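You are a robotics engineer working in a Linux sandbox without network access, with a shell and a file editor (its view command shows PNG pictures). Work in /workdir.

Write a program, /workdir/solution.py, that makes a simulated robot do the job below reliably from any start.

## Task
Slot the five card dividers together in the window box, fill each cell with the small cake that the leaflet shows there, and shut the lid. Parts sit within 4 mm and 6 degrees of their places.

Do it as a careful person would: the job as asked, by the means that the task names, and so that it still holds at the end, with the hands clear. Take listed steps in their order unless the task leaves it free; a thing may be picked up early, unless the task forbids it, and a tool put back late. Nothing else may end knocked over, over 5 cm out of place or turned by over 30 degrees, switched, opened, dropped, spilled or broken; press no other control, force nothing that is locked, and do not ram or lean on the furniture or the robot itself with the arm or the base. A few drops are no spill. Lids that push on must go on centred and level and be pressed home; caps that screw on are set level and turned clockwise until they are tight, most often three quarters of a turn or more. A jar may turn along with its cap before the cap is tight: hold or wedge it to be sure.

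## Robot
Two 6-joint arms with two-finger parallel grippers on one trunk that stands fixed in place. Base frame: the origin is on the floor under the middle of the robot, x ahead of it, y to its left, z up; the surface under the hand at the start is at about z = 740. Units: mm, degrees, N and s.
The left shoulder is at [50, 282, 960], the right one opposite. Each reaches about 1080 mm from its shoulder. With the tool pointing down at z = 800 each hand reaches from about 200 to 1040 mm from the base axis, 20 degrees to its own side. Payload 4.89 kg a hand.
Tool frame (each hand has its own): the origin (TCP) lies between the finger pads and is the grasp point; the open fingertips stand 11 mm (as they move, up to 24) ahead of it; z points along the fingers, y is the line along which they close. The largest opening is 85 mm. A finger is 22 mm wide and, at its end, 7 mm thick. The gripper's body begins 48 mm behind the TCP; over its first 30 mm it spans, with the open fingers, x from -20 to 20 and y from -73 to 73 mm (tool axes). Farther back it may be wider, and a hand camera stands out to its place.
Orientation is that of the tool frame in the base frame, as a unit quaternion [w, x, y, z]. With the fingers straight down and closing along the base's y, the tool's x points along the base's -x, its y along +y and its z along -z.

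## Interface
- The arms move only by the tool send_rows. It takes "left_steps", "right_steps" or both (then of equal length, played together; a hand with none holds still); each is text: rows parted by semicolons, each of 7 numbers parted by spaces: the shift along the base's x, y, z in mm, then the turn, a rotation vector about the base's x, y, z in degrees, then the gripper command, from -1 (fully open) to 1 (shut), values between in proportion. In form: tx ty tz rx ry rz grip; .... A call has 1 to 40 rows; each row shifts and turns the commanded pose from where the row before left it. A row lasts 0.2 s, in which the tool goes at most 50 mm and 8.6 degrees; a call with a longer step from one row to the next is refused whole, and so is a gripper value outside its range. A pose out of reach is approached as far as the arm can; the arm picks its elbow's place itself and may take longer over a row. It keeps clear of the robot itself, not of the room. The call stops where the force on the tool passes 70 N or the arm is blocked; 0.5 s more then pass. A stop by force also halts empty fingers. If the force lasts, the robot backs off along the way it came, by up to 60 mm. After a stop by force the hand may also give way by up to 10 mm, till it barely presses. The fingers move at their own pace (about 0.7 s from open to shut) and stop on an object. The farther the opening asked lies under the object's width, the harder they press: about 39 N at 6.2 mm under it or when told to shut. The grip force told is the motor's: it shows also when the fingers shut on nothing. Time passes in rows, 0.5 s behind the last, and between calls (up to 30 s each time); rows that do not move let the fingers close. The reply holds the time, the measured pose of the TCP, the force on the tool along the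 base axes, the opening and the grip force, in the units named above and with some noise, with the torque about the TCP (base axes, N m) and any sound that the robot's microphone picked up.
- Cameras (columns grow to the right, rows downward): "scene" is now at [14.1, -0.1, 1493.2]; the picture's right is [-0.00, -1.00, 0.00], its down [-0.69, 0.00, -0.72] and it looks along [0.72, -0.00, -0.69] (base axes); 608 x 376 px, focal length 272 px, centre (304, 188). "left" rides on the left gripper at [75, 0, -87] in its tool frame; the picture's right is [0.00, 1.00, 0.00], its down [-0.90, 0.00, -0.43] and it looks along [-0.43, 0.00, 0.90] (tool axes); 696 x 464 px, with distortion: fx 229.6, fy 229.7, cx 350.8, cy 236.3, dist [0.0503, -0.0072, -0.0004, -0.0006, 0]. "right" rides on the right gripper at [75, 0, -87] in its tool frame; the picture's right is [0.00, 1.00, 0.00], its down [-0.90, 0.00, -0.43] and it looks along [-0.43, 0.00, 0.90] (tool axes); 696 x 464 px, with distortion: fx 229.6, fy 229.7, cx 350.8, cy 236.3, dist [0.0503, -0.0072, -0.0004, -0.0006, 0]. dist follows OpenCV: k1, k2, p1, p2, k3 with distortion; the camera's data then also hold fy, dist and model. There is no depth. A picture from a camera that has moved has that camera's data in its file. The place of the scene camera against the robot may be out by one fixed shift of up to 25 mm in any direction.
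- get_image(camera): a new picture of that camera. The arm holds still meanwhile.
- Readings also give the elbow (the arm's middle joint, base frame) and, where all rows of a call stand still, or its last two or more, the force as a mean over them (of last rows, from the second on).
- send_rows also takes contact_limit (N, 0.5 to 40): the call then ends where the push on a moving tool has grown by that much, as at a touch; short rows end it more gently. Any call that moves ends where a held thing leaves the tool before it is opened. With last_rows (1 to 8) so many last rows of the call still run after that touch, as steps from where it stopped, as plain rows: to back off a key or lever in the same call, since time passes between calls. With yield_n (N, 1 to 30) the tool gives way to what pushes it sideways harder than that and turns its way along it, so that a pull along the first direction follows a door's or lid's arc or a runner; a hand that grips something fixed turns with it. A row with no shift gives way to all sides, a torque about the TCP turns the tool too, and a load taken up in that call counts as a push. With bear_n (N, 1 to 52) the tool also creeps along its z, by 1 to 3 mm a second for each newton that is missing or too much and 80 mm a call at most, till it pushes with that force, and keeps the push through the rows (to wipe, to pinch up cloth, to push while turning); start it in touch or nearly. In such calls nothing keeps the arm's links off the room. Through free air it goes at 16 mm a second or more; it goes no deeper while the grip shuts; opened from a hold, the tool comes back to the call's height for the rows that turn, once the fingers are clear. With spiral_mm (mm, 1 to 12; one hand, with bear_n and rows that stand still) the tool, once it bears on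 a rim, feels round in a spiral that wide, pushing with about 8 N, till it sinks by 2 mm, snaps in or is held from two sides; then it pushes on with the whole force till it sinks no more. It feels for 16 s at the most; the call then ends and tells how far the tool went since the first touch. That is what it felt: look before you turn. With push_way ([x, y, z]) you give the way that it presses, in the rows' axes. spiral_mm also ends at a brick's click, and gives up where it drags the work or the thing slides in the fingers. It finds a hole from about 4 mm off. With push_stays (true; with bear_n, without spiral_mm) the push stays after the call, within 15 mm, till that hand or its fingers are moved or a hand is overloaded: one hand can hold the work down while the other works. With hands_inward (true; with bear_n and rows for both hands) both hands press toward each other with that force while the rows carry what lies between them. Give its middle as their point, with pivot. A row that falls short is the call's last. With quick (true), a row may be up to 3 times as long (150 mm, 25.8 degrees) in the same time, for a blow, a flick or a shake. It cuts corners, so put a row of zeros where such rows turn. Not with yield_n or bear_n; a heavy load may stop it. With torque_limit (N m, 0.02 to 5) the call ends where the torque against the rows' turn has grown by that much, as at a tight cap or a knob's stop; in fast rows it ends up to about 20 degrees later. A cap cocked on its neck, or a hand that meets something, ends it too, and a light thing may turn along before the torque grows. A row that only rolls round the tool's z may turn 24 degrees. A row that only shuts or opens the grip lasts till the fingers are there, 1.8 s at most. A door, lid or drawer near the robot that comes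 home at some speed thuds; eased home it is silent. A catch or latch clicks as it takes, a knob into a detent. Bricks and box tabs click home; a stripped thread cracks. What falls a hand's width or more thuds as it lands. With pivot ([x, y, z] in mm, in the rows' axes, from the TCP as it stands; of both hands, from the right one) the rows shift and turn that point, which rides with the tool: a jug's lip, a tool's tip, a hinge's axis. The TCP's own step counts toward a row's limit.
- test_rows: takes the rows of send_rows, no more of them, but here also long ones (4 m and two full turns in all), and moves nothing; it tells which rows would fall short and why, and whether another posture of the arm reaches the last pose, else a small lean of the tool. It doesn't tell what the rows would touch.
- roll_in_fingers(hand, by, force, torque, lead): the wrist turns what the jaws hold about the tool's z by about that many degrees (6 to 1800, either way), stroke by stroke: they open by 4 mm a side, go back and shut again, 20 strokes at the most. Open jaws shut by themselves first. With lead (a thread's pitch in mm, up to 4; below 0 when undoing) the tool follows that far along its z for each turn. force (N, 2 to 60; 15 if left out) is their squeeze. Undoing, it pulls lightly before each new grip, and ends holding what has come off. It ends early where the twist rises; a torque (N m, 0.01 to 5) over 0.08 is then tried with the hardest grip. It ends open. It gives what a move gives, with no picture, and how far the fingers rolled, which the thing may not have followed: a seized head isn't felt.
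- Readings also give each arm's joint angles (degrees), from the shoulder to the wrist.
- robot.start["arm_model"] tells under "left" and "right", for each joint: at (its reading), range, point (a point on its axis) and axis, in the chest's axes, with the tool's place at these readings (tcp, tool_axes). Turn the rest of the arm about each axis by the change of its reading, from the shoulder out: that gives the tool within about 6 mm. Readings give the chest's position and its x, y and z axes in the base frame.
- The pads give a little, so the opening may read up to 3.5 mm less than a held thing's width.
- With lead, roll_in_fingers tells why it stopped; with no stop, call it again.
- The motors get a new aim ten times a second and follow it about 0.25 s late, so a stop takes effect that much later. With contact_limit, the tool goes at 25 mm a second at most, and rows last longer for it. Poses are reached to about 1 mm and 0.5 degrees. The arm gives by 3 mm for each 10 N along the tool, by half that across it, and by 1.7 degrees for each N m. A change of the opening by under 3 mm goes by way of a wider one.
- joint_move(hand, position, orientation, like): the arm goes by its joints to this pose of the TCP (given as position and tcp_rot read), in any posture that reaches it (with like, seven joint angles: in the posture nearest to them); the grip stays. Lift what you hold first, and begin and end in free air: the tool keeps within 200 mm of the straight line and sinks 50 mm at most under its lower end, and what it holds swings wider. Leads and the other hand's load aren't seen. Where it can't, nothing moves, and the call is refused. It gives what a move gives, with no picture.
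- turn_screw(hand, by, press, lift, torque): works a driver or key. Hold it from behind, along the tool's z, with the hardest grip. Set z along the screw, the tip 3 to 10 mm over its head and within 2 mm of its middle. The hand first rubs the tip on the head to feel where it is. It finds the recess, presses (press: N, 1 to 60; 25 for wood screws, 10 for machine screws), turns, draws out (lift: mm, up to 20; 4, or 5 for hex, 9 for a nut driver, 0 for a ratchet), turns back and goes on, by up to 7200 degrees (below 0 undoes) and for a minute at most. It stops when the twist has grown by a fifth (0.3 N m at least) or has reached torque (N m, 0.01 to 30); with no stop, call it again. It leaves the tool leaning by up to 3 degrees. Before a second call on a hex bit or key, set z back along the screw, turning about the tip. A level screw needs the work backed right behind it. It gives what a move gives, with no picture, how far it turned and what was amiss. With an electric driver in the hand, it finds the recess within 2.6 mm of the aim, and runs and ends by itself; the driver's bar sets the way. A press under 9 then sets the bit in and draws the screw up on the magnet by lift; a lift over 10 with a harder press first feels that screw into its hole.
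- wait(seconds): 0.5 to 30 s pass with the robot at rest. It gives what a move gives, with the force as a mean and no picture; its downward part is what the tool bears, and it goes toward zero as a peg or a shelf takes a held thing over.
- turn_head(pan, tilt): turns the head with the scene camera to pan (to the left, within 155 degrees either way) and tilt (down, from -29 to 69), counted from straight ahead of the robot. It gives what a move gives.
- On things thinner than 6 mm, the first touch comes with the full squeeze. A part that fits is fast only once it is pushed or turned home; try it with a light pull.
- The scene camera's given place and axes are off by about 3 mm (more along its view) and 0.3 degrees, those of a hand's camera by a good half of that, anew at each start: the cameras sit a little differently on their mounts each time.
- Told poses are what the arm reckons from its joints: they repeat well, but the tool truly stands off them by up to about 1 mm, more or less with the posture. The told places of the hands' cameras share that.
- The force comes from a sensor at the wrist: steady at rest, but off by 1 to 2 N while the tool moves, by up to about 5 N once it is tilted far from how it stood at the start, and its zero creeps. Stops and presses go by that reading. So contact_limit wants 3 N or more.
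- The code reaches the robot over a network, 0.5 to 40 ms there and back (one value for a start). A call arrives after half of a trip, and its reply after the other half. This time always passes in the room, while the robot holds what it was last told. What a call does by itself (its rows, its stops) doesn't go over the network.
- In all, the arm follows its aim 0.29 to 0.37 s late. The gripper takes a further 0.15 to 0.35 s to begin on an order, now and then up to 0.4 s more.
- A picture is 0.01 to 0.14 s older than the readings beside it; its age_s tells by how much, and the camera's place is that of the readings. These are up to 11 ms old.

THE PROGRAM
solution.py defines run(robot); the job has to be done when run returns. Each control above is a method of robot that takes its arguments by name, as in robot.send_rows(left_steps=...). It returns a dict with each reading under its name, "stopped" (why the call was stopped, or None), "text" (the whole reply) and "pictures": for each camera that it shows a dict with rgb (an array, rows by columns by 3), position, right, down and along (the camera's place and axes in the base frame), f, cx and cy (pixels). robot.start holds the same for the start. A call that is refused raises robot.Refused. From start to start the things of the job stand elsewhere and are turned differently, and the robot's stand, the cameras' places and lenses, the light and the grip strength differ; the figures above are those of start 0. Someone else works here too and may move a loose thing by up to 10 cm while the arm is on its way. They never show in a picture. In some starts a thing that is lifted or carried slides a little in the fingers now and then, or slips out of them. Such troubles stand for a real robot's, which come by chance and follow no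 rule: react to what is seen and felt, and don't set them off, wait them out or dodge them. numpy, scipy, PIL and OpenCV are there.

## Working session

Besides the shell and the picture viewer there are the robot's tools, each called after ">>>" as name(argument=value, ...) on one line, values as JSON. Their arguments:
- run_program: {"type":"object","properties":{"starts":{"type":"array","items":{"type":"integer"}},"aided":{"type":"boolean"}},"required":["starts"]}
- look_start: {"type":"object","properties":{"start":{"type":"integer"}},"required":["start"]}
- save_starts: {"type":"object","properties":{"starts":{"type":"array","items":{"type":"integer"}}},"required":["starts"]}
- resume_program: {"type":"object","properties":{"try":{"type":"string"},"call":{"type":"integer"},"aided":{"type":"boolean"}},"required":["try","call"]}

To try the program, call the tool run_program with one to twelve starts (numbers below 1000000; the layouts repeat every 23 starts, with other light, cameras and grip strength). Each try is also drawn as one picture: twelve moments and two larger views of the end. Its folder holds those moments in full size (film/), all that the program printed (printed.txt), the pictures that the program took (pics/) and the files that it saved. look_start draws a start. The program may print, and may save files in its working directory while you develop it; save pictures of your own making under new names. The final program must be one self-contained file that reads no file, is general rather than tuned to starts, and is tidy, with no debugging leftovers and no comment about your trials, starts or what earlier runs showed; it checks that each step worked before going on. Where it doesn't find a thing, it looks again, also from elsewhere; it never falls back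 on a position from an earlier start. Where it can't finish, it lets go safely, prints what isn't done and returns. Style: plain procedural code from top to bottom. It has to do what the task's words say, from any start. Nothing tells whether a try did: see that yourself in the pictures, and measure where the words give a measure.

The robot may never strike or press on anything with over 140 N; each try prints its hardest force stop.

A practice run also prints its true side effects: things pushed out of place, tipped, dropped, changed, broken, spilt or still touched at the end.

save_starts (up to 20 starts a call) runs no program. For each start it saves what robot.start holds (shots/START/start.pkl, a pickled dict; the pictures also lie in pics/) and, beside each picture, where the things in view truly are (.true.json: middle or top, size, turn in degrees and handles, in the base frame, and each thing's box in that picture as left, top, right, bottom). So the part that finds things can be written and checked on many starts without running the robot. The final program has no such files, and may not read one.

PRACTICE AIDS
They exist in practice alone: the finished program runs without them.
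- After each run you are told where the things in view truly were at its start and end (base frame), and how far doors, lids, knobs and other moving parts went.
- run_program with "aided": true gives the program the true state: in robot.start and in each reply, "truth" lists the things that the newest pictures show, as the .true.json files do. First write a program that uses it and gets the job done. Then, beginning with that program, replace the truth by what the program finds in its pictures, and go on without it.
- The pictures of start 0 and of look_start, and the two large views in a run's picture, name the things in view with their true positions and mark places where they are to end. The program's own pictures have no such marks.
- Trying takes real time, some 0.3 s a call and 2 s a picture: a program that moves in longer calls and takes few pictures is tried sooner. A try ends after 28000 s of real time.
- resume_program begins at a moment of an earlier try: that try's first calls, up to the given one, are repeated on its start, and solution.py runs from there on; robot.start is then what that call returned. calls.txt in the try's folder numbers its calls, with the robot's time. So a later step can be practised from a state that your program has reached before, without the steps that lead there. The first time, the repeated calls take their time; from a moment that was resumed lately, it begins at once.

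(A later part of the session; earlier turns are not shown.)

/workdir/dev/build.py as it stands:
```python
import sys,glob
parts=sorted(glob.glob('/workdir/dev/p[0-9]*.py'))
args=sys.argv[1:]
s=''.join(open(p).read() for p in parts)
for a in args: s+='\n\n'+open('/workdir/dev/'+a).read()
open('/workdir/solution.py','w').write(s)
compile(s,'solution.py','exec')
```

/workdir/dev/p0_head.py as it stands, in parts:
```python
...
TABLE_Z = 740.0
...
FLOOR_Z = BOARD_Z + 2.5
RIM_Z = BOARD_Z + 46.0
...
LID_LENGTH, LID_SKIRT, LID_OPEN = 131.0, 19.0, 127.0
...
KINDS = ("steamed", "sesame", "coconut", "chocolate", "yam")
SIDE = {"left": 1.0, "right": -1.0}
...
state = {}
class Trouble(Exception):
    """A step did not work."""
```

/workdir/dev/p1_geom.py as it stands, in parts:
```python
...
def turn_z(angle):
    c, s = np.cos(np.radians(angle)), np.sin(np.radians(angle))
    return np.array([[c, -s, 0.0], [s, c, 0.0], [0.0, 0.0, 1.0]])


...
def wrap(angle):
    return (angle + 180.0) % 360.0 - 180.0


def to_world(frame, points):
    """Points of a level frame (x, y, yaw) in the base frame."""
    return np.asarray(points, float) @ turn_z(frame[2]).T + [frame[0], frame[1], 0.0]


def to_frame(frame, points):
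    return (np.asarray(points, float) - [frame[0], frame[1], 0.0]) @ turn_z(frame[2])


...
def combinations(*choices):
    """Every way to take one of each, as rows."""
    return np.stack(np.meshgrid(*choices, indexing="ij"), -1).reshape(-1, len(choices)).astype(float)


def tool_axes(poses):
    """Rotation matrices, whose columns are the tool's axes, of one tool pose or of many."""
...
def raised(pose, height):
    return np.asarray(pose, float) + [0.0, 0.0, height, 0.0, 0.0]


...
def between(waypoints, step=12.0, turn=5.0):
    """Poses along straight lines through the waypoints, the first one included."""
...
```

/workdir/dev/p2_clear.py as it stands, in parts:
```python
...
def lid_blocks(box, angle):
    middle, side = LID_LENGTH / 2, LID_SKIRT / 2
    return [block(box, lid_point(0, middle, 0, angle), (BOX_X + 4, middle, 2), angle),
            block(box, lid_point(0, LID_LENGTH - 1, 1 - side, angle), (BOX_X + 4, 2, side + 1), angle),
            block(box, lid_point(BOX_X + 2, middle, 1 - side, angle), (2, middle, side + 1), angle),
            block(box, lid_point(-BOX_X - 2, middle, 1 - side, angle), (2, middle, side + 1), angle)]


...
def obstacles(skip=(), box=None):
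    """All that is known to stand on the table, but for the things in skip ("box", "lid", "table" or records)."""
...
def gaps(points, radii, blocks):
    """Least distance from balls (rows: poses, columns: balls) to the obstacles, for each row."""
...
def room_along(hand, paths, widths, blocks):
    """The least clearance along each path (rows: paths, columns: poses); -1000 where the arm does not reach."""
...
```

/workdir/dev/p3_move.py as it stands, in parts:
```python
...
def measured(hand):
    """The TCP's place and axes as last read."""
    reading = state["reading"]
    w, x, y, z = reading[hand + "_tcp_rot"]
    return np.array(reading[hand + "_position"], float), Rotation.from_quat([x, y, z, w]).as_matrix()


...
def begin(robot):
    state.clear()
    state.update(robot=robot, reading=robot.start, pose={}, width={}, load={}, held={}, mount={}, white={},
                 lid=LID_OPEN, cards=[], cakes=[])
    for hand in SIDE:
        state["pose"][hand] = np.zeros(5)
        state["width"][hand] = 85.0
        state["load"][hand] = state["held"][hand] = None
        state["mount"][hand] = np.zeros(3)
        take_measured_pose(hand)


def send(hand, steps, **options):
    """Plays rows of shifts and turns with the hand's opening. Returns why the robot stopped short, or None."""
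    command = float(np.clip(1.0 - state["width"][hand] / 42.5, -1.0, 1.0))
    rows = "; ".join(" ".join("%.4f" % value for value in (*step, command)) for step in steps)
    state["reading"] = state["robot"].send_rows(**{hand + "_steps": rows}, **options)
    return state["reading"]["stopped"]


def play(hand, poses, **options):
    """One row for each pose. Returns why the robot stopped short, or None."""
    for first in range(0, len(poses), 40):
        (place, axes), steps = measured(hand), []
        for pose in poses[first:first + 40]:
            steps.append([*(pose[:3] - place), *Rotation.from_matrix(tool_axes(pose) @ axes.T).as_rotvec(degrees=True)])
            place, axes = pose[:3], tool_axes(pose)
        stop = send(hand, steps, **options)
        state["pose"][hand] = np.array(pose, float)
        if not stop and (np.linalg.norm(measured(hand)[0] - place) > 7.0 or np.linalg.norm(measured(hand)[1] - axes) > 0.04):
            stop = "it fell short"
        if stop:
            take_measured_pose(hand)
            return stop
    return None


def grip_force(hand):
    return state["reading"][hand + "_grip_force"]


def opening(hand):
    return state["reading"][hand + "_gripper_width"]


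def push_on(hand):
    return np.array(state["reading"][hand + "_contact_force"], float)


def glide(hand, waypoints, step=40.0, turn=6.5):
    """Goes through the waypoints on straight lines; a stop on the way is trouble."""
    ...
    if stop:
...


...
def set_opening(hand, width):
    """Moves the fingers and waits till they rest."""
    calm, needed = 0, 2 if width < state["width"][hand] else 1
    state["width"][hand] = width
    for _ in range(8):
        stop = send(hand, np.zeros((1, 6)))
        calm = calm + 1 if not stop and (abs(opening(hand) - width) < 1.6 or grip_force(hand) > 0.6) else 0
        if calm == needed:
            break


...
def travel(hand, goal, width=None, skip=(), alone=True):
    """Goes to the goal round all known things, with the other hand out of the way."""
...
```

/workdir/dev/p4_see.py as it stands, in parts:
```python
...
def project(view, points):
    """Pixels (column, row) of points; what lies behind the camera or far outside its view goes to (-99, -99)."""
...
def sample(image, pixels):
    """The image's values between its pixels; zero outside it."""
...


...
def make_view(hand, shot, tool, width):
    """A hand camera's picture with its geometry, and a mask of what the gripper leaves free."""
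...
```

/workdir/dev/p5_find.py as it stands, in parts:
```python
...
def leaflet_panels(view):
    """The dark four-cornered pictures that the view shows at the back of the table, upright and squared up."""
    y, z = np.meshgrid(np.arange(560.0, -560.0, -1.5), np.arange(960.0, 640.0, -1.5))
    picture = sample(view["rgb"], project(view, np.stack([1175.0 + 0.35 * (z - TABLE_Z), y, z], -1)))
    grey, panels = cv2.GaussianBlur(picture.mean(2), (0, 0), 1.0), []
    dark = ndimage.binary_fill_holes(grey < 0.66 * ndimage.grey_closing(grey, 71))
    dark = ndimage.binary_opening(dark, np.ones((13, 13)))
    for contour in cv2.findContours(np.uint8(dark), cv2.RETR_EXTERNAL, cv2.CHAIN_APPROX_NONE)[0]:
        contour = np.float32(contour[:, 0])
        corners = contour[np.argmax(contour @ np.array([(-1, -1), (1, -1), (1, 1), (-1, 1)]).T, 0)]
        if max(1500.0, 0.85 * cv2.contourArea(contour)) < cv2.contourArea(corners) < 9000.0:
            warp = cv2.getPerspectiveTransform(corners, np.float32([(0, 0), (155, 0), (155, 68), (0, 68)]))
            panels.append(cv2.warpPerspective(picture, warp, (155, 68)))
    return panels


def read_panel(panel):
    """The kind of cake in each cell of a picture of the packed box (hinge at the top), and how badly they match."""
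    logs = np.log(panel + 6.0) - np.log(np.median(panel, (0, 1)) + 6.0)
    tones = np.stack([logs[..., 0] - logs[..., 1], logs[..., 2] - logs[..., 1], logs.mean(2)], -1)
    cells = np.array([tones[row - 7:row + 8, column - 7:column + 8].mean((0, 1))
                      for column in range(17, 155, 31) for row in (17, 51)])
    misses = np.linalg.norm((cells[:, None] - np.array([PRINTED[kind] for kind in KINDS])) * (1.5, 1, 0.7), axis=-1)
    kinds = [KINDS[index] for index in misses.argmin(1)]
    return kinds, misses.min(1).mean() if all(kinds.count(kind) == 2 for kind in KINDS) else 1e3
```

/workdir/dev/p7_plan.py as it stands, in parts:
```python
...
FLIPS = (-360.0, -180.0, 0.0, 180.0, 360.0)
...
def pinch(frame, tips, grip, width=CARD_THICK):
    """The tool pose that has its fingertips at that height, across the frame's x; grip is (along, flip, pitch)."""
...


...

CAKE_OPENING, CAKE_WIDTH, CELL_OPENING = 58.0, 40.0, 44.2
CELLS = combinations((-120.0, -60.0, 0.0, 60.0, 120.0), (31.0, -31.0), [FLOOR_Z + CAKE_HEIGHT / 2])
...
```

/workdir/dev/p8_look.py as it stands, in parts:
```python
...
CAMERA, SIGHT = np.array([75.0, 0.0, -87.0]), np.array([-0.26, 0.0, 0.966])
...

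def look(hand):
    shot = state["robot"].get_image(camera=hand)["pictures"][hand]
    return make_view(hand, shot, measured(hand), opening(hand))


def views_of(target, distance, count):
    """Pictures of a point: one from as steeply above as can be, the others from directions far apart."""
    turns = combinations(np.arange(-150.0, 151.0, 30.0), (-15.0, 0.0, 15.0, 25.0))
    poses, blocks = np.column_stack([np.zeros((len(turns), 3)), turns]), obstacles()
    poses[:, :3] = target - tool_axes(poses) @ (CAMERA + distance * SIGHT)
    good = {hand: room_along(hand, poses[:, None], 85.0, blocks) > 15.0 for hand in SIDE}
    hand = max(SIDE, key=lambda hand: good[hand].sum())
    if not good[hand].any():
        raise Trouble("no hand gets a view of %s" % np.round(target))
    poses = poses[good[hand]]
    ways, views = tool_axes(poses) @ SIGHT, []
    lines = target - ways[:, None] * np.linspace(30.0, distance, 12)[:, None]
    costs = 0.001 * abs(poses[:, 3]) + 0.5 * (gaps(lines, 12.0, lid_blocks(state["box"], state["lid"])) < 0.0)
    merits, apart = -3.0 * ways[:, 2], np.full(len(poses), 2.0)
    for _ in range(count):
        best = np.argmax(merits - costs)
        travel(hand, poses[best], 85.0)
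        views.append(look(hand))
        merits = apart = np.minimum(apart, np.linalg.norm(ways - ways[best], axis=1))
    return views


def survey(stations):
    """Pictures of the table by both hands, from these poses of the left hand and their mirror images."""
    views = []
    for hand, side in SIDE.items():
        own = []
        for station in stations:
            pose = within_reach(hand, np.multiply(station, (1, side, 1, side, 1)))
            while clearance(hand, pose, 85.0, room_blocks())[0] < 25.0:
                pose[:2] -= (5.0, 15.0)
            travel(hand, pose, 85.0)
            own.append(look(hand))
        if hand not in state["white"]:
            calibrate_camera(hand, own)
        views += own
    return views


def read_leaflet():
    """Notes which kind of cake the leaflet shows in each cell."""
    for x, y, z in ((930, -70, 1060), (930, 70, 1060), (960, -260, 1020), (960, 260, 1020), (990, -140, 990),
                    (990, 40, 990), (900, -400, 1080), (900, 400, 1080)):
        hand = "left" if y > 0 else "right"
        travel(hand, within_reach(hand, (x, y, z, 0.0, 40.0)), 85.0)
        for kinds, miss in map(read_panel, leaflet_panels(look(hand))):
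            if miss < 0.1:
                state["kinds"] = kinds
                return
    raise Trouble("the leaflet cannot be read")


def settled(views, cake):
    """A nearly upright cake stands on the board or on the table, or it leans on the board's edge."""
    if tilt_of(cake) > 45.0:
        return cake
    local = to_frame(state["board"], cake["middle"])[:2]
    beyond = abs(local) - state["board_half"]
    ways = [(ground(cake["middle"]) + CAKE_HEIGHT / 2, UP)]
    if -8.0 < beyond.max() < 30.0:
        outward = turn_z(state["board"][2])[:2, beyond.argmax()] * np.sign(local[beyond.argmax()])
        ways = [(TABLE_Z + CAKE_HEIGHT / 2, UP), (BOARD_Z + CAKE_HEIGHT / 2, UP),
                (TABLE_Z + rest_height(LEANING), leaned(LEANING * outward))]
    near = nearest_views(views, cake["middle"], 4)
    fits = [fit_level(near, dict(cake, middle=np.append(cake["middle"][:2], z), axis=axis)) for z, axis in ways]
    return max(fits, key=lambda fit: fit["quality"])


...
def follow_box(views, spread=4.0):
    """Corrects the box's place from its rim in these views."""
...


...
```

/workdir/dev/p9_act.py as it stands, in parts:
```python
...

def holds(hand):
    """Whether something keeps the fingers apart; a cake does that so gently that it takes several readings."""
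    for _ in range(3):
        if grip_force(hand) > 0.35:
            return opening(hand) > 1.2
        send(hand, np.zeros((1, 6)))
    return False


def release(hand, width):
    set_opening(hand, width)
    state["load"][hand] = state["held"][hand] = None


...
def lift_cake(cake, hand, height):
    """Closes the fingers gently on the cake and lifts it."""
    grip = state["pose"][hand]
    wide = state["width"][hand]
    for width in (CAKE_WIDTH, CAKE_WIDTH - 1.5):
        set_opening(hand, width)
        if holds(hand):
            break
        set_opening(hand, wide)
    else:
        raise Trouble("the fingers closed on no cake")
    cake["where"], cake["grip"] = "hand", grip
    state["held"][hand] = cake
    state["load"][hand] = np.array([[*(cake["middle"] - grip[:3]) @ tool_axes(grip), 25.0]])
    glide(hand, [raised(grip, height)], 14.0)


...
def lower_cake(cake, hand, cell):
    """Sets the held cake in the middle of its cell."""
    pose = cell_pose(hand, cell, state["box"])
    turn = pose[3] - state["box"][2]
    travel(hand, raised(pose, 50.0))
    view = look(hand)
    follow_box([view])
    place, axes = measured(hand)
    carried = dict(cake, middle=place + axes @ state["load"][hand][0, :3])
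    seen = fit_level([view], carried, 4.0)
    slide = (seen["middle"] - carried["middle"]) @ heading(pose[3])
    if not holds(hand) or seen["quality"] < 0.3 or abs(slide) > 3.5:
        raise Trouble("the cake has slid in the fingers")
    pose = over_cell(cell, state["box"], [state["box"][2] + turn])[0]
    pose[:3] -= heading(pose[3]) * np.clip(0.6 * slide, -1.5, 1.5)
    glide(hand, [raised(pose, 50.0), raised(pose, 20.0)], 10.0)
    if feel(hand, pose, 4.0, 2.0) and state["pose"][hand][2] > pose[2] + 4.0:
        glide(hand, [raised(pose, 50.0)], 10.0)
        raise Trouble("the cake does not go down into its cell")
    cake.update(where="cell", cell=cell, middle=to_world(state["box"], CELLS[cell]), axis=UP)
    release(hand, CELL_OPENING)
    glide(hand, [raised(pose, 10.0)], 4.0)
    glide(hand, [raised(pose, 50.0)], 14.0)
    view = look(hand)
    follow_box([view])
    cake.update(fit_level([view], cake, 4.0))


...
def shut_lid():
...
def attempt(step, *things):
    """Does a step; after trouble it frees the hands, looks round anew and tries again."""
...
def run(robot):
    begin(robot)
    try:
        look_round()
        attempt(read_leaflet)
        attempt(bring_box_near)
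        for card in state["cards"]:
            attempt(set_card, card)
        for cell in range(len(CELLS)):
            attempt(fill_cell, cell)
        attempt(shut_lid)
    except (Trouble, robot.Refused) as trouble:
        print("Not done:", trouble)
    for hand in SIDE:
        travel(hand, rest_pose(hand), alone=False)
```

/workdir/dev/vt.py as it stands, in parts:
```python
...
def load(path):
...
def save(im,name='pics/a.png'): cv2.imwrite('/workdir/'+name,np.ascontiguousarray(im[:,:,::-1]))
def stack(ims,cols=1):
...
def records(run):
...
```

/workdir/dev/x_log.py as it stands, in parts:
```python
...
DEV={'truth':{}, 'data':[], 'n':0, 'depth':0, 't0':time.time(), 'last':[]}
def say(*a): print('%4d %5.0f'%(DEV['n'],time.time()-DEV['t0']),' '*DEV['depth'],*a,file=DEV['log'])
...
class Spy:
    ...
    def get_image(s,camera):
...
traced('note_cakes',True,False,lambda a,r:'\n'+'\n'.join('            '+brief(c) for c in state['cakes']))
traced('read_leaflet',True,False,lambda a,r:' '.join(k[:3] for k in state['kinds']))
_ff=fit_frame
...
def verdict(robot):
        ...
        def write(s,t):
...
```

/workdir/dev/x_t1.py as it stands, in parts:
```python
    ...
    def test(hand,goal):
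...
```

```bash
cd /workdir; cat > /tmp/ed.py <<'E'
def sub(path,old,new,count=1):
    s=open('/workdir/dev/'+path).read(); assert s.count(old)>=1,(path,old); open('/workdir/dev/'+path,'w').write(s.replace(old,new,count))
def cut(path,start,end,new):
    s=open('/workdir/dev/'+path).read(); i=s.index(start); j=s.index(end,i+1) if end else len(s); open('/workdir/dev/'+path,'w').write(s[:i]+new+s[j:])
E
python3 - <<'E'
exec(open('/tmp/ed.py').read())
cut('p8_look.py','def look(hand):','def survey(','''def look(hand):
    """A picture by the hand's camera, taken once the arm has come to rest."""
    rest(hand)
    shot = state["robot"].get_image(camera=hand)["pictures"][hand]
    return make_view(hand, shot, measured(hand), opening(hand))


def viewpoints(target, distances, yaws, pitches):
    """Tool poses whose camera faces a point, whether each hand can take them, and whether the lid is in between."""
    choices = combinations(distances, yaws, pitches)
    poses = np.column_stack([np.zeros((len(choices), 3)), choices[:, 1:]])
    sights = tool_axes(poses) @ SIGHT * choices[:, :1]
    poses[:, :3] = target - sights - tool_axes(poses) @ CAMERA
    lines = target - sights[:, None] * np.linspace(0.15, 1.0, 30)[:, None]
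    good = {hand: room_along(hand, poses[:, None], 85.0, obstacles()) > 15.0 for hand in SIDE}
    return poses, good, gaps(lines, 12.0, lid_blocks(state["box"], state["lid"])) < 0.0


def views_of(target, distance, count):
    """Pictures of a point: one from as steeply above as can be, the others from directions far apart."""
    poses, good, hidden = viewpoints(target, [distance], np.arange(-150.0, 151.0, 30.0), (-15.0, 0.0, 15.0, 25.0))
    hand = max(SIDE, key=lambda hand: good[hand].sum())
    if not good[hand].any():
        raise Trouble("no hand gets a view of %s" % np.round(target))
    costs = 0.001 * abs(poses[:, 3]) + 0.5 * hidden + 1e3 * ~good[hand]
    ways, views = tool_axes(poses) @ SIGHT, []
    merits, apart = -3.0 * ways[:, 2], np.full(len(poses), 2.0)
    for _ in range(count):
        best = np.argmax(merits - costs)
        travel(hand, poses[best], 85.0)
        views.append(look(hand))
        merits = apart = np.minimum(apart, np.linalg.norm(ways - ways[best], axis=1))
    return views


''')
cut('p8_look.py','def read_leaflet():','def settled(','''def read_leaflet():
    """Notes which kind of cake the leaflet shows in each cell. Tells whether it could be read."""
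    foot = np.array([*state["board"][:2] + (395.0, -100.0), TABLE_Z + 20.0])
    poses, good, hidden = viewpoints(foot, np.arange(340.0, 700.0, 40.0), np.arange(-45.0, 46.0, 7.5),
                                     np.arange(15.0, 46.0, 5.0))
    costs = np.linalg.norm(poses[:, :3] - foot, axis=1) + 2.0 * abs(poses[:, 3]) + 500.0 * hidden
    costs, readings = costs + 1e6 * ~(good["left"] | good["right"]), []
    while costs.min() < 1e6 and len(readings) < 8 and min(readings, default=[1.0])[0] > 0.1:
        best = costs.argmin()
        hand = "right" if good["right"][best] else "left"
        travel(hand, poses[best], 85.0)
        readings.append(min(map(read_panel, leaflet_panels(look(hand))), default=(1e3, [])))
        costs += 400.0 * (np.linalg.norm(poses[:, :3] - poses[best, :3], axis=1) < 100.0)
    miss, kinds = min(readings, default=(1e3, []))
    state["kinds"] = kinds if miss < 0.17 else []
    return miss < 0.17


''')
sub('p5_find.py','''    """The kind of cake in each cell of a picture of the packed box (hinge at the top), and how badly they match."""''','''    """How badly a picture matches a packed box (hinge at the top), and the kind of cake in each of its cells."""''')
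sub('p5_find.py','''    return kinds, misses.min(1).mean() if all(kinds.count(kind) == 2 for kind in KINDS) else 1e3''','''    return misses.min(1).mean() if all(kinds.count(kind) == 2 for kind in KINDS) else 1e3, kinds''')
sub('p5_find.py','''    y, z = np.meshgrid(np.arange(560.0, -560.0, -1.5), np.arange(960.0, 640.0, -1.5))
    picture = sample(view["rgb"], project(view, np.stack([1175.0 + 0.35 * (z - TABLE_Z), y, z], -1)))''','''    y, z = np.meshgrid(np.arange(560.0, -560.0, -1.5), np.arange(960.0, 640.0, -1.5))
    x = state["board"][0] + 387.0 + 0.35 * (z - TABLE_Z)
    picture = sample(view["rgb"], project(view, np.stack([x, y, z], -1)))''')
sub('p3_move.py','''def play(hand, poses, **options):''','''def rest(hand):
    """Lets a moment pass and reads the hand anew. Returns why the robot stopped short, or None."""
    return send(hand, np.zeros((1, 6)))


def play(hand, poses, **options):''')
sub('p3_move.py','''        stop = send(hand, np.zeros((1, 6)))
        calm''','''        stop = rest(hand)
        calm''')
cut('p9_act.py','def holds(hand):','def release(','''def squeeze(hand):
    """The grip force as a mean over several readings, since a cake is held more gently than one reading tells."""
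    forces = [grip_force(hand)]
    while len(forces) < 4 and sum(forces) < 2.6:
        rest(hand)
        forces.append(grip_force(hand))
    return np.mean(forces)


def holds(hand):
    return squeeze(hand) > 0.3 and opening(hand) > 1.2


''')
sub('p9_act.py','''    for width in (CAKE_WIDTH, CAKE_WIDTH - 1.5):
        set_opening(hand, width)
        if holds(hand):
            break''','''    for width, least in ((CAKE_WIDTH, 0.6), (CAKE_WIDTH - 1.0, 0.5), (CAKE_WIDTH - 2.0, 0.3)):
        set_opening(hand, width)
        if squeeze(hand) > least:
            break''')
sub('p7_plan.py','CAKE_WIDTH, CELL_OPENING = 58.0, 40.0, 44.2','CAKE_WIDTH, CELL_OPENING = 58.0, 39.5, 44.2')
sub('p9_act.py','''        attempt(read_leaflet)
        attempt(bring_box_near)
''','''        read = attempt(read_leaflet)
        attempt(bring_box_near)
        if not read and not attempt(read_leaflet):
            raise Trouble("the leaflet cannot be read")
''')
sub('p3_move.py','lid=LID_OPEN, cards=[], cakes=[])','lid=LID_OPEN, cards=[], cakes=[], kinds=[])')
E
cat > dev/x_res.py <<'E'
# development-only: restores the state of a logged run at a picture call (for resume_program); uses x_log.py
def resume(robot,run_name,n):
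    DEV['log']=open('log.txt','w',buffering=1)
    d=[d for d in pickle.load(open('/workdir/runs/%s/data.pkl'%run_name,'rb')) if d['n']==n][0]
    state.clear(); state.update(pickle.loads(d['state'])); state['robot']=Spy(robot); state['reading']=robot.wait(seconds=0.5)
    DEV['n']=1000
def harness(robot,run_name,n,test):
    resume(robot,run_name,n)
    try: test(robot); verdict(robot)
    except Exception: say(traceback.format_exc())
    finally: pickle.dump(DEV['data'],open('data.pkl','wb'))
def truth_in_box():
    T=DEV['last']; b=[t for t in T if t['name']=='window box']; box=np.array([*b[0]['centre'][:2],b[0]['yaw']],float) if b else state['box'].copy()
    if abs(wrap(state['box'][2]-box[2]))<0.9: box[2]=state['box'][2]
    return box,T
E
grep -n "shut_lid" -B6 runs/027_start{112,117,122}/log.txt | cut -c1-170; sed -n '440,446p' runs/027_start112/calls.txt; head -3 runs/027_start112/calls.txt
```

```text
runs/027_start112/log.txt-245- 440   578    INHAND yam cake [-3.3  0.3  1. ] tilt 0
runs/027_start112/log.txt-246- 440   578    fit_frame 1 [ 764.5  -28.5 -108.7] moved [ 0.4 -0.9 -0.2] q0.52 TRUE(windo [767. -28. 775.] yaw-109 t0) TRUE(long  [767. -27. 
runs/027_start112/log.txt-247- 440   578    fit_level <yam [ 695.7 -131.4  833.7] t0 q0.79 hand> moved [-0.4  0.4  0. ] inbox [119.5 -32.1 833.7] TRUE(yam c [ 699. -130. 
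runs/027_start112/log.txt-248- 442   582    rows right [ 694.3 -133.7  807.5] F [-0.2  0.6  0.4] w 39.4 g 1.5 
runs/027_start112/log.txt-249- 446   586    fit_frame 1 [ 762.5  -29.  -108.9] moved [-2.  -0.5 -0.2] q0.53 TRUE(windo [765. -29. 775.] yaw-109 t0) TRUE(long  [765. -28. 
runs/027_start112/log.txt-250- 446   586    fit_level <yam [ 698.2 -131.3  773.5] t0 q0.75 cell> moved [3.9 1.2 0. ] inbox [117.6 -27.7 773.5] TRUE(yam c [ 698. -132.  77
runs/027_start112/log.txt:251: 446   586  shut_lid
--
runs/027_start117/log.txt-203- 331   452    INHAND yam cake [-1.  -0.4  0.2] tilt 0
runs/027_start117/log.txt-204- 331   452    fit_frame 1 [730.7   2.9 194.9] moved [-0.5 -2.8  0. ] q0.49 TRUE(windo [732.   3. 775.] yaw-165 t0) TRUE(long  [731.   3. 769
runs/027_start117/log.txt-205- 331   452    fit_level <yam [605.9   5.  834.1] t0 q0.84 hand> moved [-1.4  0.2  0. ] inbox [120.1 -34.  834.1] TRUE(yam c [608.   4. 834.]
runs/027_start117/log.txt-206- 333   455    rows left [605.4   2.9 807.7] F [-0.6 -0.1  0. ] w 40.4 g 0.5 
runs/027_start117/log.txt-207- 337   460    fit_frame 1 [729.7   2.8 194.7] moved [-1.  -0.2 -0.1] q0.51 TRUE(windo [730.   3. 775.] yaw-165 t0) TRUE(long  [729.   3. 769
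runs/027_start117/log.txt-208- 337   460    fit_level <yam [607.3   1.3 773.5] t0 q0.83 cell> moved [ 1.6 -1.   0. ] inbox [118.7 -29.6 773.5] TRUE(yam c [607.   2. 774.]
runs/027_start117/log.txt:209: 337   460  shut_lid
--
runs/027_start122/log.txt-281- 499   666    INHAND yam cake [-1.1 -0.1 -0. ] tilt 0
runs/027_start122/log.txt-282- 499   666    fit_frame 1 [774.1  90.4 -65.5] moved [ 2.   0.3 -0.3] q0.48 TRUE(windo [774.  90. 775.] yaw-65 t0) TRUE(long  [774.  90. 769.
runs/027_start122/log.txt-283- 499   666    fit_level <yam [793.9 -31.6 834.9] t0 q0.79 hand> moved [-0.5 -0.6  0. ] inbox [119.3 -32.5 834.9] TRUE(yam c [794. -32. 835.]
runs/027_start122/log.txt-284- 501   669    rows left [796.4 -29.1 807.4] F [-1.  -0.8 -0.2] w 40.5 g 1.2 
runs/027_start122/log.txt-285- 505   673    fit_frame 1 [774.1  89.8 -65.6] moved [-0.  -0.6 -0. ] q0.58 TRUE(windo [774.  90. 775.] yaw-65 t0) TRUE(long  [774.  90. 769.
runs/027_start122/log.txt-286- 505   673    fit_level <yam [794.5 -34.6 773.5] t0 q0.79 cell> moved [-1.  -2.3  0. ] inbox [121.7 -32.9 773.5] TRUE(yam c [796. -33. 774.]
runs/027_start122/log.txt:287: 505   673  shut_lid
440 756.2 s get_image
441 757.7 s send_rows
442 760.4 s send_rows
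443 761.7 s send_rows
444 763.0 s send_rows
445 764.3 s send_rows
446 764.3 s get_image
1 2.5 s send_rows
2 4.6 s send_rows
3 4.7 s get_image
```

```bash
cd /workdir; python3 - <<'E'
exec(open('/tmp/ed.py').read())
sub('x_log.py',"lambda a,r:' '.join(k[:3] for k in state['kinds']))","lambda a,r:' '.join(k[:3] for k in state['kinds']))")
sub('p9_act.py','np.clip(0.6 * slide, -1.5, 1.5)','(slide - np.clip(0.4 * slide, -0.6, 0.6))')
E
cat > dev/x_t2.py <<'E'
def rel(tag):
    box,T=truth_in_box(); out=[]
    for t in T:
        p=to_frame(box,t['centre']); k=t['name'].split()[0]
        if k in KINDS: own=CELLS[np.argmin(np.linalg.norm(CELLS-p,axis=1))]; out.append('%s(%.1f,%.1f t%d)'%(k[:3],*(p-own)[:2],t['tilt']))
        elif k=='short': out.append('sh(y%.0f t%d)'%((t['yaw']-box[2])%180-90,t['tilt']))
        elif 'lid' in t['name']: out.append('lid %.1f'%t['now'])
    say(tag,*out)
def top_drag(spot,yaw0,shift,press):
    box=state['box']
    for hand in SIDE:
        poses=np.array([pinch([*to_world(box,spot)[:2],box[2]+yaw0],spot[2]-press,(0,f,0),0.0) for f in FLIPS])
        room=room_along(hand,np.stack([poses,raised(poses,40)],1),0.0,lid_blocks(box,state['lid']))-0.01*abs(poses[:,3])
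        if room.max()>0: break
    pose=poses[room.argmax()]; travel(hand,raised(pose,40),0.0); look(hand); rel('before')
    glide(hand,[raised(pose,8)],10.0); glide(hand,[pose,pose],2.0); rest(hand); say('F',push_on(hand))
    goal=pose+np.append(turn_z(box[2])@[*shift,0],(0,0)); glide(hand,[goal],1.0); say('F',push_on(hand))
    glide(hand,[raised(goal,8)],2.0); glide(hand,[raised(goal,45)],10.0); set_opening(hand,60); look(hand); rel('after %s %s p%.1f'%(spot,shift,press))
def test(robot):
    views=views_of(to_world(state['box'],(0,0,RIM_Z-12)),200.0,3); follow_box(views); rel('start')
    for cell,shift,press in ((0,(4,0),1.5),(2,(0,4),1.5),(4,(-4,0),3),(7,(0,-4),3),(9,(3,3),2)):
        top_drag((*CELLS[cell][:2],FLOOR_Z+38),0,shift,press)
    top_drag((30,-49,FLOOR_Z+28),90,(5,0),1.0)
    top_drag((-30,49,FLOOR_Z+28),90,(5,0),0.3)
    views=views_of(to_world(state['box'],(0,0,RIM_Z-12)),200.0,3); follow_box(views); rel('end')
    shut_lid()
    views=views_of(to_world(state['box'],(0,0,RIM_Z-12)),200.0,3); rel('lid')
    robot.wait(seconds=30); look(views[0]['hand']); rel('lid later')
def run(robot): harness(robot,'027_start112',446,test)
E
python3 dev/build.py x_log.py x_res.py x_t2.py
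```

```text
(no output)
```

>>> resume_program(try="027_start112", call=446, aided=true)

```text
start 112: the program ran to its end; ended at 977 s after 128 calls; force stops 0; side effects: none; picture: runs/028_start112/film.png
truly, at the start (base frame, mm): window box middle [826.0, -68.0, 775.0], turned -130.0 degrees; long divider middle [788.0, -260.0, 766.0], turned 0.0 degrees; short divider middle [713.0, -298.0, 766.0], turned 0.0 degrees; short divider middle [713.0, -336.0, 766.0], turned 0.0 degrees; short divider middle [713.0, -374.0, 766.0], turned 0.0 degrees; short divider middle [713.0, -412.0, 766.0], turned 0.0 degrees; steamed cake middle [779.0, 365.0, 759.0], turned 84.0 degrees; steamed cake middle [679.0, 181.0, 771.0], turned -52.0 degrees; sesame ball middle [872.0, -475.0, 759.0], turned -19.0 degrees; sesame ball middle [712.0, 278.0, 771.0], turned 173.0 degrees; coconut cake middle [905.0, 356.0, 759.0], turned 171.0 degrees; coconut cake middle [673.0, -501.0, 759.0], turned -65.0 degrees; chocolate cake middle [911.0, 220.0, 771.0], turned 14.0 degrees; chocolate cake middle [637.0, 310.0, 764.0], turned 85.0 degrees; yam cake middle [787.0, -504.0, 759.0], turned 24.0 degrees; yam cake middle [985.0, -325.0, 759.0], turned -154.0 degrees
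truly, at the end (base frame, mm): window box middle [764.0, -29.0, 775.0], turned -109.0 degrees; long divider middle [763.0, -30.0, 769.0], turned 71.0 degrees; short divider middle [793.0, 55.0, 769.0], turned -19.0 degrees; short divider middle [774.0, -2.0, 769.0], turned -20.0 degrees; short divider middle [753.0, -58.0, 769.0], turned -19.0 degrees; short divider middle [734.0, -115.0, 769.0], turned -19.0 degrees; steamed cake middle [773.0, 94.0, 774.0], turned -2.0 degrees; steamed cake middle [833.0, 72.0, 774.0], turned 4.0 degrees; sesame ball middle [816.0, 16.0, 774.0], turned -24.0 degrees; sesame ball middle [754.0, 37.0, 774.0], turned 166.0 degrees; coconut cake middle [735.0, -19.0, 774.0], turned -86.0 degrees; coconut cake middle [793.0, -39.0, 774.0], turned -69.0 degrees; chocolate cake middle [714.0, -76.0, 774.0], turned 8.0 degrees; chocolate cake middle [774.0, -96.0, 774.0], turned 79.0 degrees; yam cake middle [753.0, -154.0, 774.0], turned -39.0 degrees; yam cake middle [699.0, -135.0, 774.0], turned -126.0 degrees
```

```bash
cd /workdir; grep -v fit_frame runs/028_start112/log.txt | cut -c1-330; cat > /tmp/t.py <<'E'
exec(open('/workdir/dev/off.py').read())
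D=vt.records('028_start112'); V=[d for d in D if 'views_of' in d['tag']]
save(stack([d['cam']['rgb'][20:400,100:600] for d in V[:3]+V[6:9]],3))
E
python3 /tmp/t.py
```

```text
1009   902  start sh(y-0 t3) sh(y-0 t3) sh(y-0 t2) sh(y-0 t0) ste(0.7,-0.4 t0) ste(0.5,-0.1 t0) ses(0.6,0.4 t0) ses(0.8,0.1 t0) coc(-0.0,0.3 t0) coc(-0.3,0.6 t0) cho(0.4,-0.1 t0) cho(0.1,0.2 t0) yam(1.8,-0.8 t0) yam(-0.8,1.1 t0)
1013   908  before sh(y-0 t3) sh(y-0 t3) sh(y-0 t2) sh(y-0 t0) ste(0.7,-0.4 t0) ste(0.5,-0.1 t0) ses(0.6,0.4 t0) ses(0.8,0.1 t0) coc(-0.0,0.3 t0) coc(-0.3,0.6 t0) cho(0.4,-0.1 t0) cho(0.1,0.2 t0) yam(1.8,-0.8 t0) yam(-0.8,1.1 t0)
1016   912  F [-1.  -0.7  0.8]
1017   915  F [-0.6 -0.4  0.9]
1022   920  after (np.float64(-120.0), np.float64(31.0), 792.5) (4, 0) p1.5 sh(y-0 t3) sh(y-0 t3) sh(y-0 t2) sh(y-0 t0) ste(0.7,-0.4 t0) ste(2.4,0.5 t0) ses(0.6,0.4 t0) ses(0.8,0.1 t0) coc(-0.0,0.3 t0) coc(-0.3,0.6 t0) cho(0.4,-0.1 t0) cho(0.1,0.2 t0) yam(1.8,-0.8 t0) yam(-0.8,1.1 t0)
1025   923  before sh(y-0 t3) sh(y-0 t3) sh(y-0 t2) sh(y-0 t0) ste(0.7,-0.4 t0) ste(2.4,0.5 t0) ses(0.6,0.4 t0) ses(0.8,0.1 t0) coc(-0.0,0.3 t0) coc(-0.3,0.6 t0) cho(0.4,-0.1 t0) cho(0.1,0.2 t0) yam(1.8,-0.8 t0) yam(-0.8,1.1 t0)
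1028   927  F [-0.6 -0.1  1.4]
1029   929  F [-1.2 -0.1  0.5]
1034   934  after (np.float64(-60.0), np.float64(31.0), 792.5) (0, 4) p1.5 sh(y-0 t3) sh(y-0 t3) sh(y-0 t2) sh(y-0 t0) ste(0.7,-0.4 t0) ste(2.4,0.5 t0) ses(0.9,2.6 t0) ses(0.8,0.1 t0) coc(-0.0,0.3 t0) coc(-0.3,0.6 t0) cho(0.4,-0.1 t0) cho(0.1,0.2 t0) yam(1.8,-0.8 t0) yam(-0.8,1.1 t0)
1037   937  before sh(y-0 t3) sh(y-0 t3) sh(y-0 t2) sh(y-0 t0) ste(0.7,-0.4 t0) ste(2.4,0.5 t0) ses(0.9,2.6 t0) ses(0.8,0.1 t0) coc(-0.0,0.3 t0) coc(-0.3,0.6 t0) cho(0.4,-0.1 t0) cho(0.1,0.2 t0) yam(1.8,-0.8 t0) yam(-0.8,1.1 t0)
1040   941  F [ 0.  -0.2  1.7]
1041   943  F [-0.3 -1.3  1.8]
1046   948  after (np.float64(0.0), np.float64(31.0), 792.5) (-4, 0) p3.0 sh(y-0 t3) sh(y-0 t3) sh(y-0 t2) sh(y-0 t0) ste(0.7,-0.4 t0) ste(2.4,0.5 t0) ses(0.9,2.6 t0) ses(0.8,0.1 t0) coc(-0.0,0.3 t0) coc(-2.2,-0.0 t0) cho(0.4,-0.1 t0) cho(0.1,0.2 t0) yam(1.8,-0.8 t0) yam(-0.8,1.1 t0)
1049   951  before sh(y-0 t3) sh(y-0 t3) sh(y-0 t2) sh(y-0 t0) ste(0.7,-0.4 t0) ste(2.4,0.5 t0) ses(0.9,2.6 t0) ses(0.8,0.1 t0) coc(-0.0,0.3 t0) coc(-2.2,-0.0 t0) cho(0.4,-0.1 t0) cho(0.1,0.2 t0) yam(1.8,-0.8 t0) yam(-0.8,1.1 t0)
1052   955  F [-0.8 -0.3  1.6]
1053   957  F [-0.7 -0.4  2.4]
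1058   962  after (np.float64(60.0), np.float64(-31.0), 792.5) (0, -4) p3.0 sh(y-0 t3) sh(y-0 t3) sh(y-0 t2) sh(y-0 t0) ste(0.7,-0.4 t0) ste(2.4,0.5 t0) ses(0.9,2.6 t0) ses(0.8,0.1 t0) coc(-0.0,0.3 t0) coc(-2.2,-0.0 t0) cho(1.0,-2.0 t0) cho(0.1,0.2 t0) yam(1.8,-0.8 t0) yam(-0.8,1.1 t0)
1061   964  before sh(y-0 t3) sh(y-0 t3) sh(y-0 t2) sh(y-0 t0) ste(0.7,-0.4 t0) ste(2.4,0.5 t0) ses(0.9,2.6 t0) ses(0.8,0.1 t0) coc(-0.0,0.3 t0) coc(-2.2,-0.0 t0) cho(1.0,-2.0 t0) cho(0.1,0.2 t0) yam(1.8,-0.8 t0) yam(-0.8,1.1 t0)
1064   968  F [-0.3 -0.1  1.5]
1065   970  F [-0.6  0.5  1.4]
1070   974  after (np.float64(120.0), np.float64(-31.0), 792.5) (3, 3) p2.0 sh(y-0 t3) sh(y-0 t3) sh(y-0 t2) sh(y-0 t0) ste(0.7,-0.4 t0) ste(2.4,0.5 t0) ses(0.9,2.6 t0) ses(0.8,0.1 t0) coc(-0.0,0.3 t0) coc(-2.2,-0.0 t0) cho(1.0,-2.0 t0) cho(0.1,0.2 t0) yam(1.8,-0.8 t0) yam(1.4,3.9 t0)
1073   977  before sh(y-0 t3) sh(y-0 t3) sh(y-0 t2) sh(y-0 t0) ste(0.7,-0.4 t0) ste(2.4,0.5 t0) ses(0.9,2.6 t0) ses(0.8,0.1 t0) coc(-0.0,0.3 t0) coc(-2.2,-0.0 t0) cho(1.0,-2.0 t0) cho(0.1,0.2 t0) yam(1.8,-0.8 t0) yam(1.4,3.9 t0)
1075   980  rows left [707.7 -42.4 806.1] F [-1.1  0.2  4.1] w 0.0 g 18.3 
1076   981  rows left [707.7 -42.4 806.1] F [-1.1 -0.1  4.1] w 0.0 g 18.4 
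1076   981  F [-1.1 -0.1  4.1]
1077   982  rows left [706.7 -45.2 806.3] F [0.2 2.3 4.8] w 0.0 g 18.5 
1077   982  F [0.2 2.3 4.8]
1082   987  after (30, -49, 782.5) (5, 0) p1.0 sh(y-0 t2) sh(y-0 t2) sh(y-0 t3) sh(y-0 t3) ste(0.7,-0.4 t0) ste(2.1,1.5 t0) ses(0.6,3.6 t0) ses(0.8,0.1 t0) coc(-0.0,0.3 t0) coc(-2.2,-0.0 t0) cho(0.7,-1.0 t0) cho(0.1,0.2 t0) yam(1.8,-0.8 t0) yam(1.4,3.9 t0)
1085   989  before sh(y-0 t2) sh(y-0 t2) sh(y-0 t3) sh(y-0 t3) ste(0.7,-0.4 t0) ste(2.1,1.5 t0) ses(0.6,3.6 t0) ses(0.8,0.1 t0) coc(-0.0,0.3 t0) coc(-2.2,-0.0 t0) cho(0.7,-1.0 t0) cho(0.1,0.2 t0) yam(1.8,-0.8 t0) yam(1.4,3.9 t0)
1088   992  F [-0.4 -0.1  1.5]
1089   994  F [0.  1.4 2.1]
1094   998  after (-30, 49, 782.5) (5, 0) p0.3 sh(y-0 t1) sh(y-1 t3) sh(y-0 t3) sh(y-0 t3) ste(0.7,-0.4 t0) ste(2.1,1.5 t0) ses(0.6,3.6 t0) ses(0.8,0.1 t0) coc(-0.0,0.3 t0) coc(0.0,-0.3 t0) cho(0.7,-1.0 t0) cho(0.1,0.2 t0) yam(1.8,-0.8 t0) yam(1.4,3.9 t0)
1105  1010  end sh(y0 t1) sh(y-1 t3) sh(y0 t3) sh(y0 t3) ste(0.8,-0.6 t0) ste(2.0,1.3 t0) ses(0.5,3.5 t0) ses(0.9,0.0 t0) coc(0.0,0.3 t0) coc(-0.0,-0.3 t0) cho(0.7,-0.9 t0) cho(0.1,0.3 t0) yam(1.7,-0.6 t0) yam(1.4,4.2 t0)
1105  1010  shut_lid
1113  1035   rows right [671.1   0.9 814.2] F [-1.5  0.   4.2] w 71.0 g 0.6 
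1123  1044  lid sh(y0 t1) sh(y-1 t3) sh(y0 t3) sh(y0 t3) ste(0.8,-0.7 t0) ste(2.0,1.1 t0) ses(0.5,3.4 t0) ses(0.9,-0.0 t0) coc(0.0,0.3 t0) coc(-0.0,-0.3 t0) cho(0.8,-0.9 t0) cho(0.0,0.4 t0) yam(1.7,-0.5 t0) yam(1.4,4.3 t0)
1125  1057  lid later sh(y0 t1) sh(y-1 t3) sh(y0 t3) sh(y0 t3) ste(0.8,-0.7 t0) ste(2.0,1.1 t0) ses(0.5,3.4 t0) ses(0.9,-0.0 t0) coc(0.0,0.3 t0) coc(-0.0,-0.3 t0) cho(0.8,-0.9 t0) cho(0.0,0.4 t0) yam(1.7,-0.5 t0) yam(1.4,4.3 t0)
1125  1058  VERDICT n=15 lo(1.3,-0.6,0 y0 t0) sh(1.1,-0.1,0 y0 t1) sh(1.2,0.6,0 y-1 t3) sh(1.0,-0.9,0 y0 t3) sh(1.1,-0.2,0 y0 t3) ste(0.8,-0.7,0 t0) ste(2.0,1.1,0 t0) !!ses(0.5,3.4,0 t0) ses(0.9,-0.0,0 t0) coc(0.0,0.3,0 t0) coc(-0.0,-0.3,0 t0) cho(0.8,-0.9,0 t0) cho(0.0,0.4,0 t0) yam(1.7,-0.5,0 t0) !!yam(1.4,4.3,0 t0)Traceback (most recent call last):
  File "/tmp/t.py", line 2, in <module>
    D=vt.records('028_start112'); V=[d for d in D if 'views_of' in d['tag']]
  File "/workdir/dev/vt.py", line 41, in records
    assert len(f)==len(D),(len(f),len(D))
           ^^^^^^^^^^^^^^
AssertionError: (26, 25)
```

View /workdir/pics/a.png

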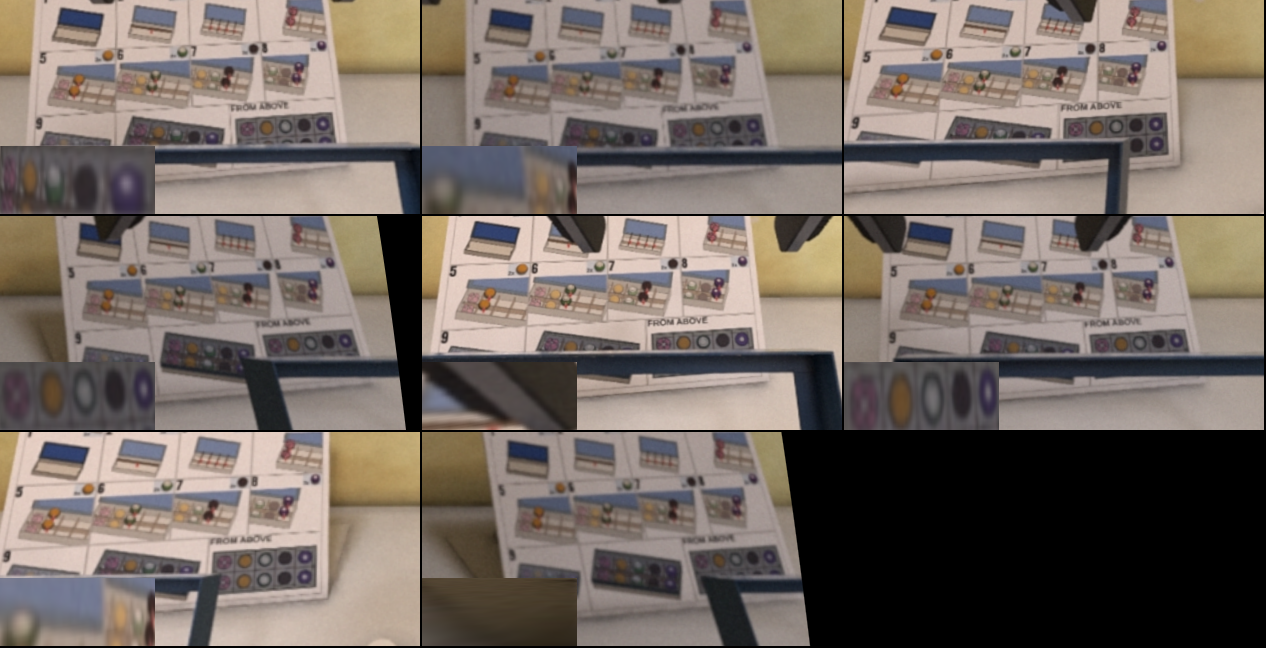

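```bash
cd /workdir; sed -i 's/    assert len(f)==len(D),(len(f),len(D))/    f=f[len(f)-len(D):]/' dev/vt.py; ls runs/028_start112/pics | head -4; python3 /tmp/t.py
```

```text
496_right.json
496_right.png
500_right.json
500_right.png
```

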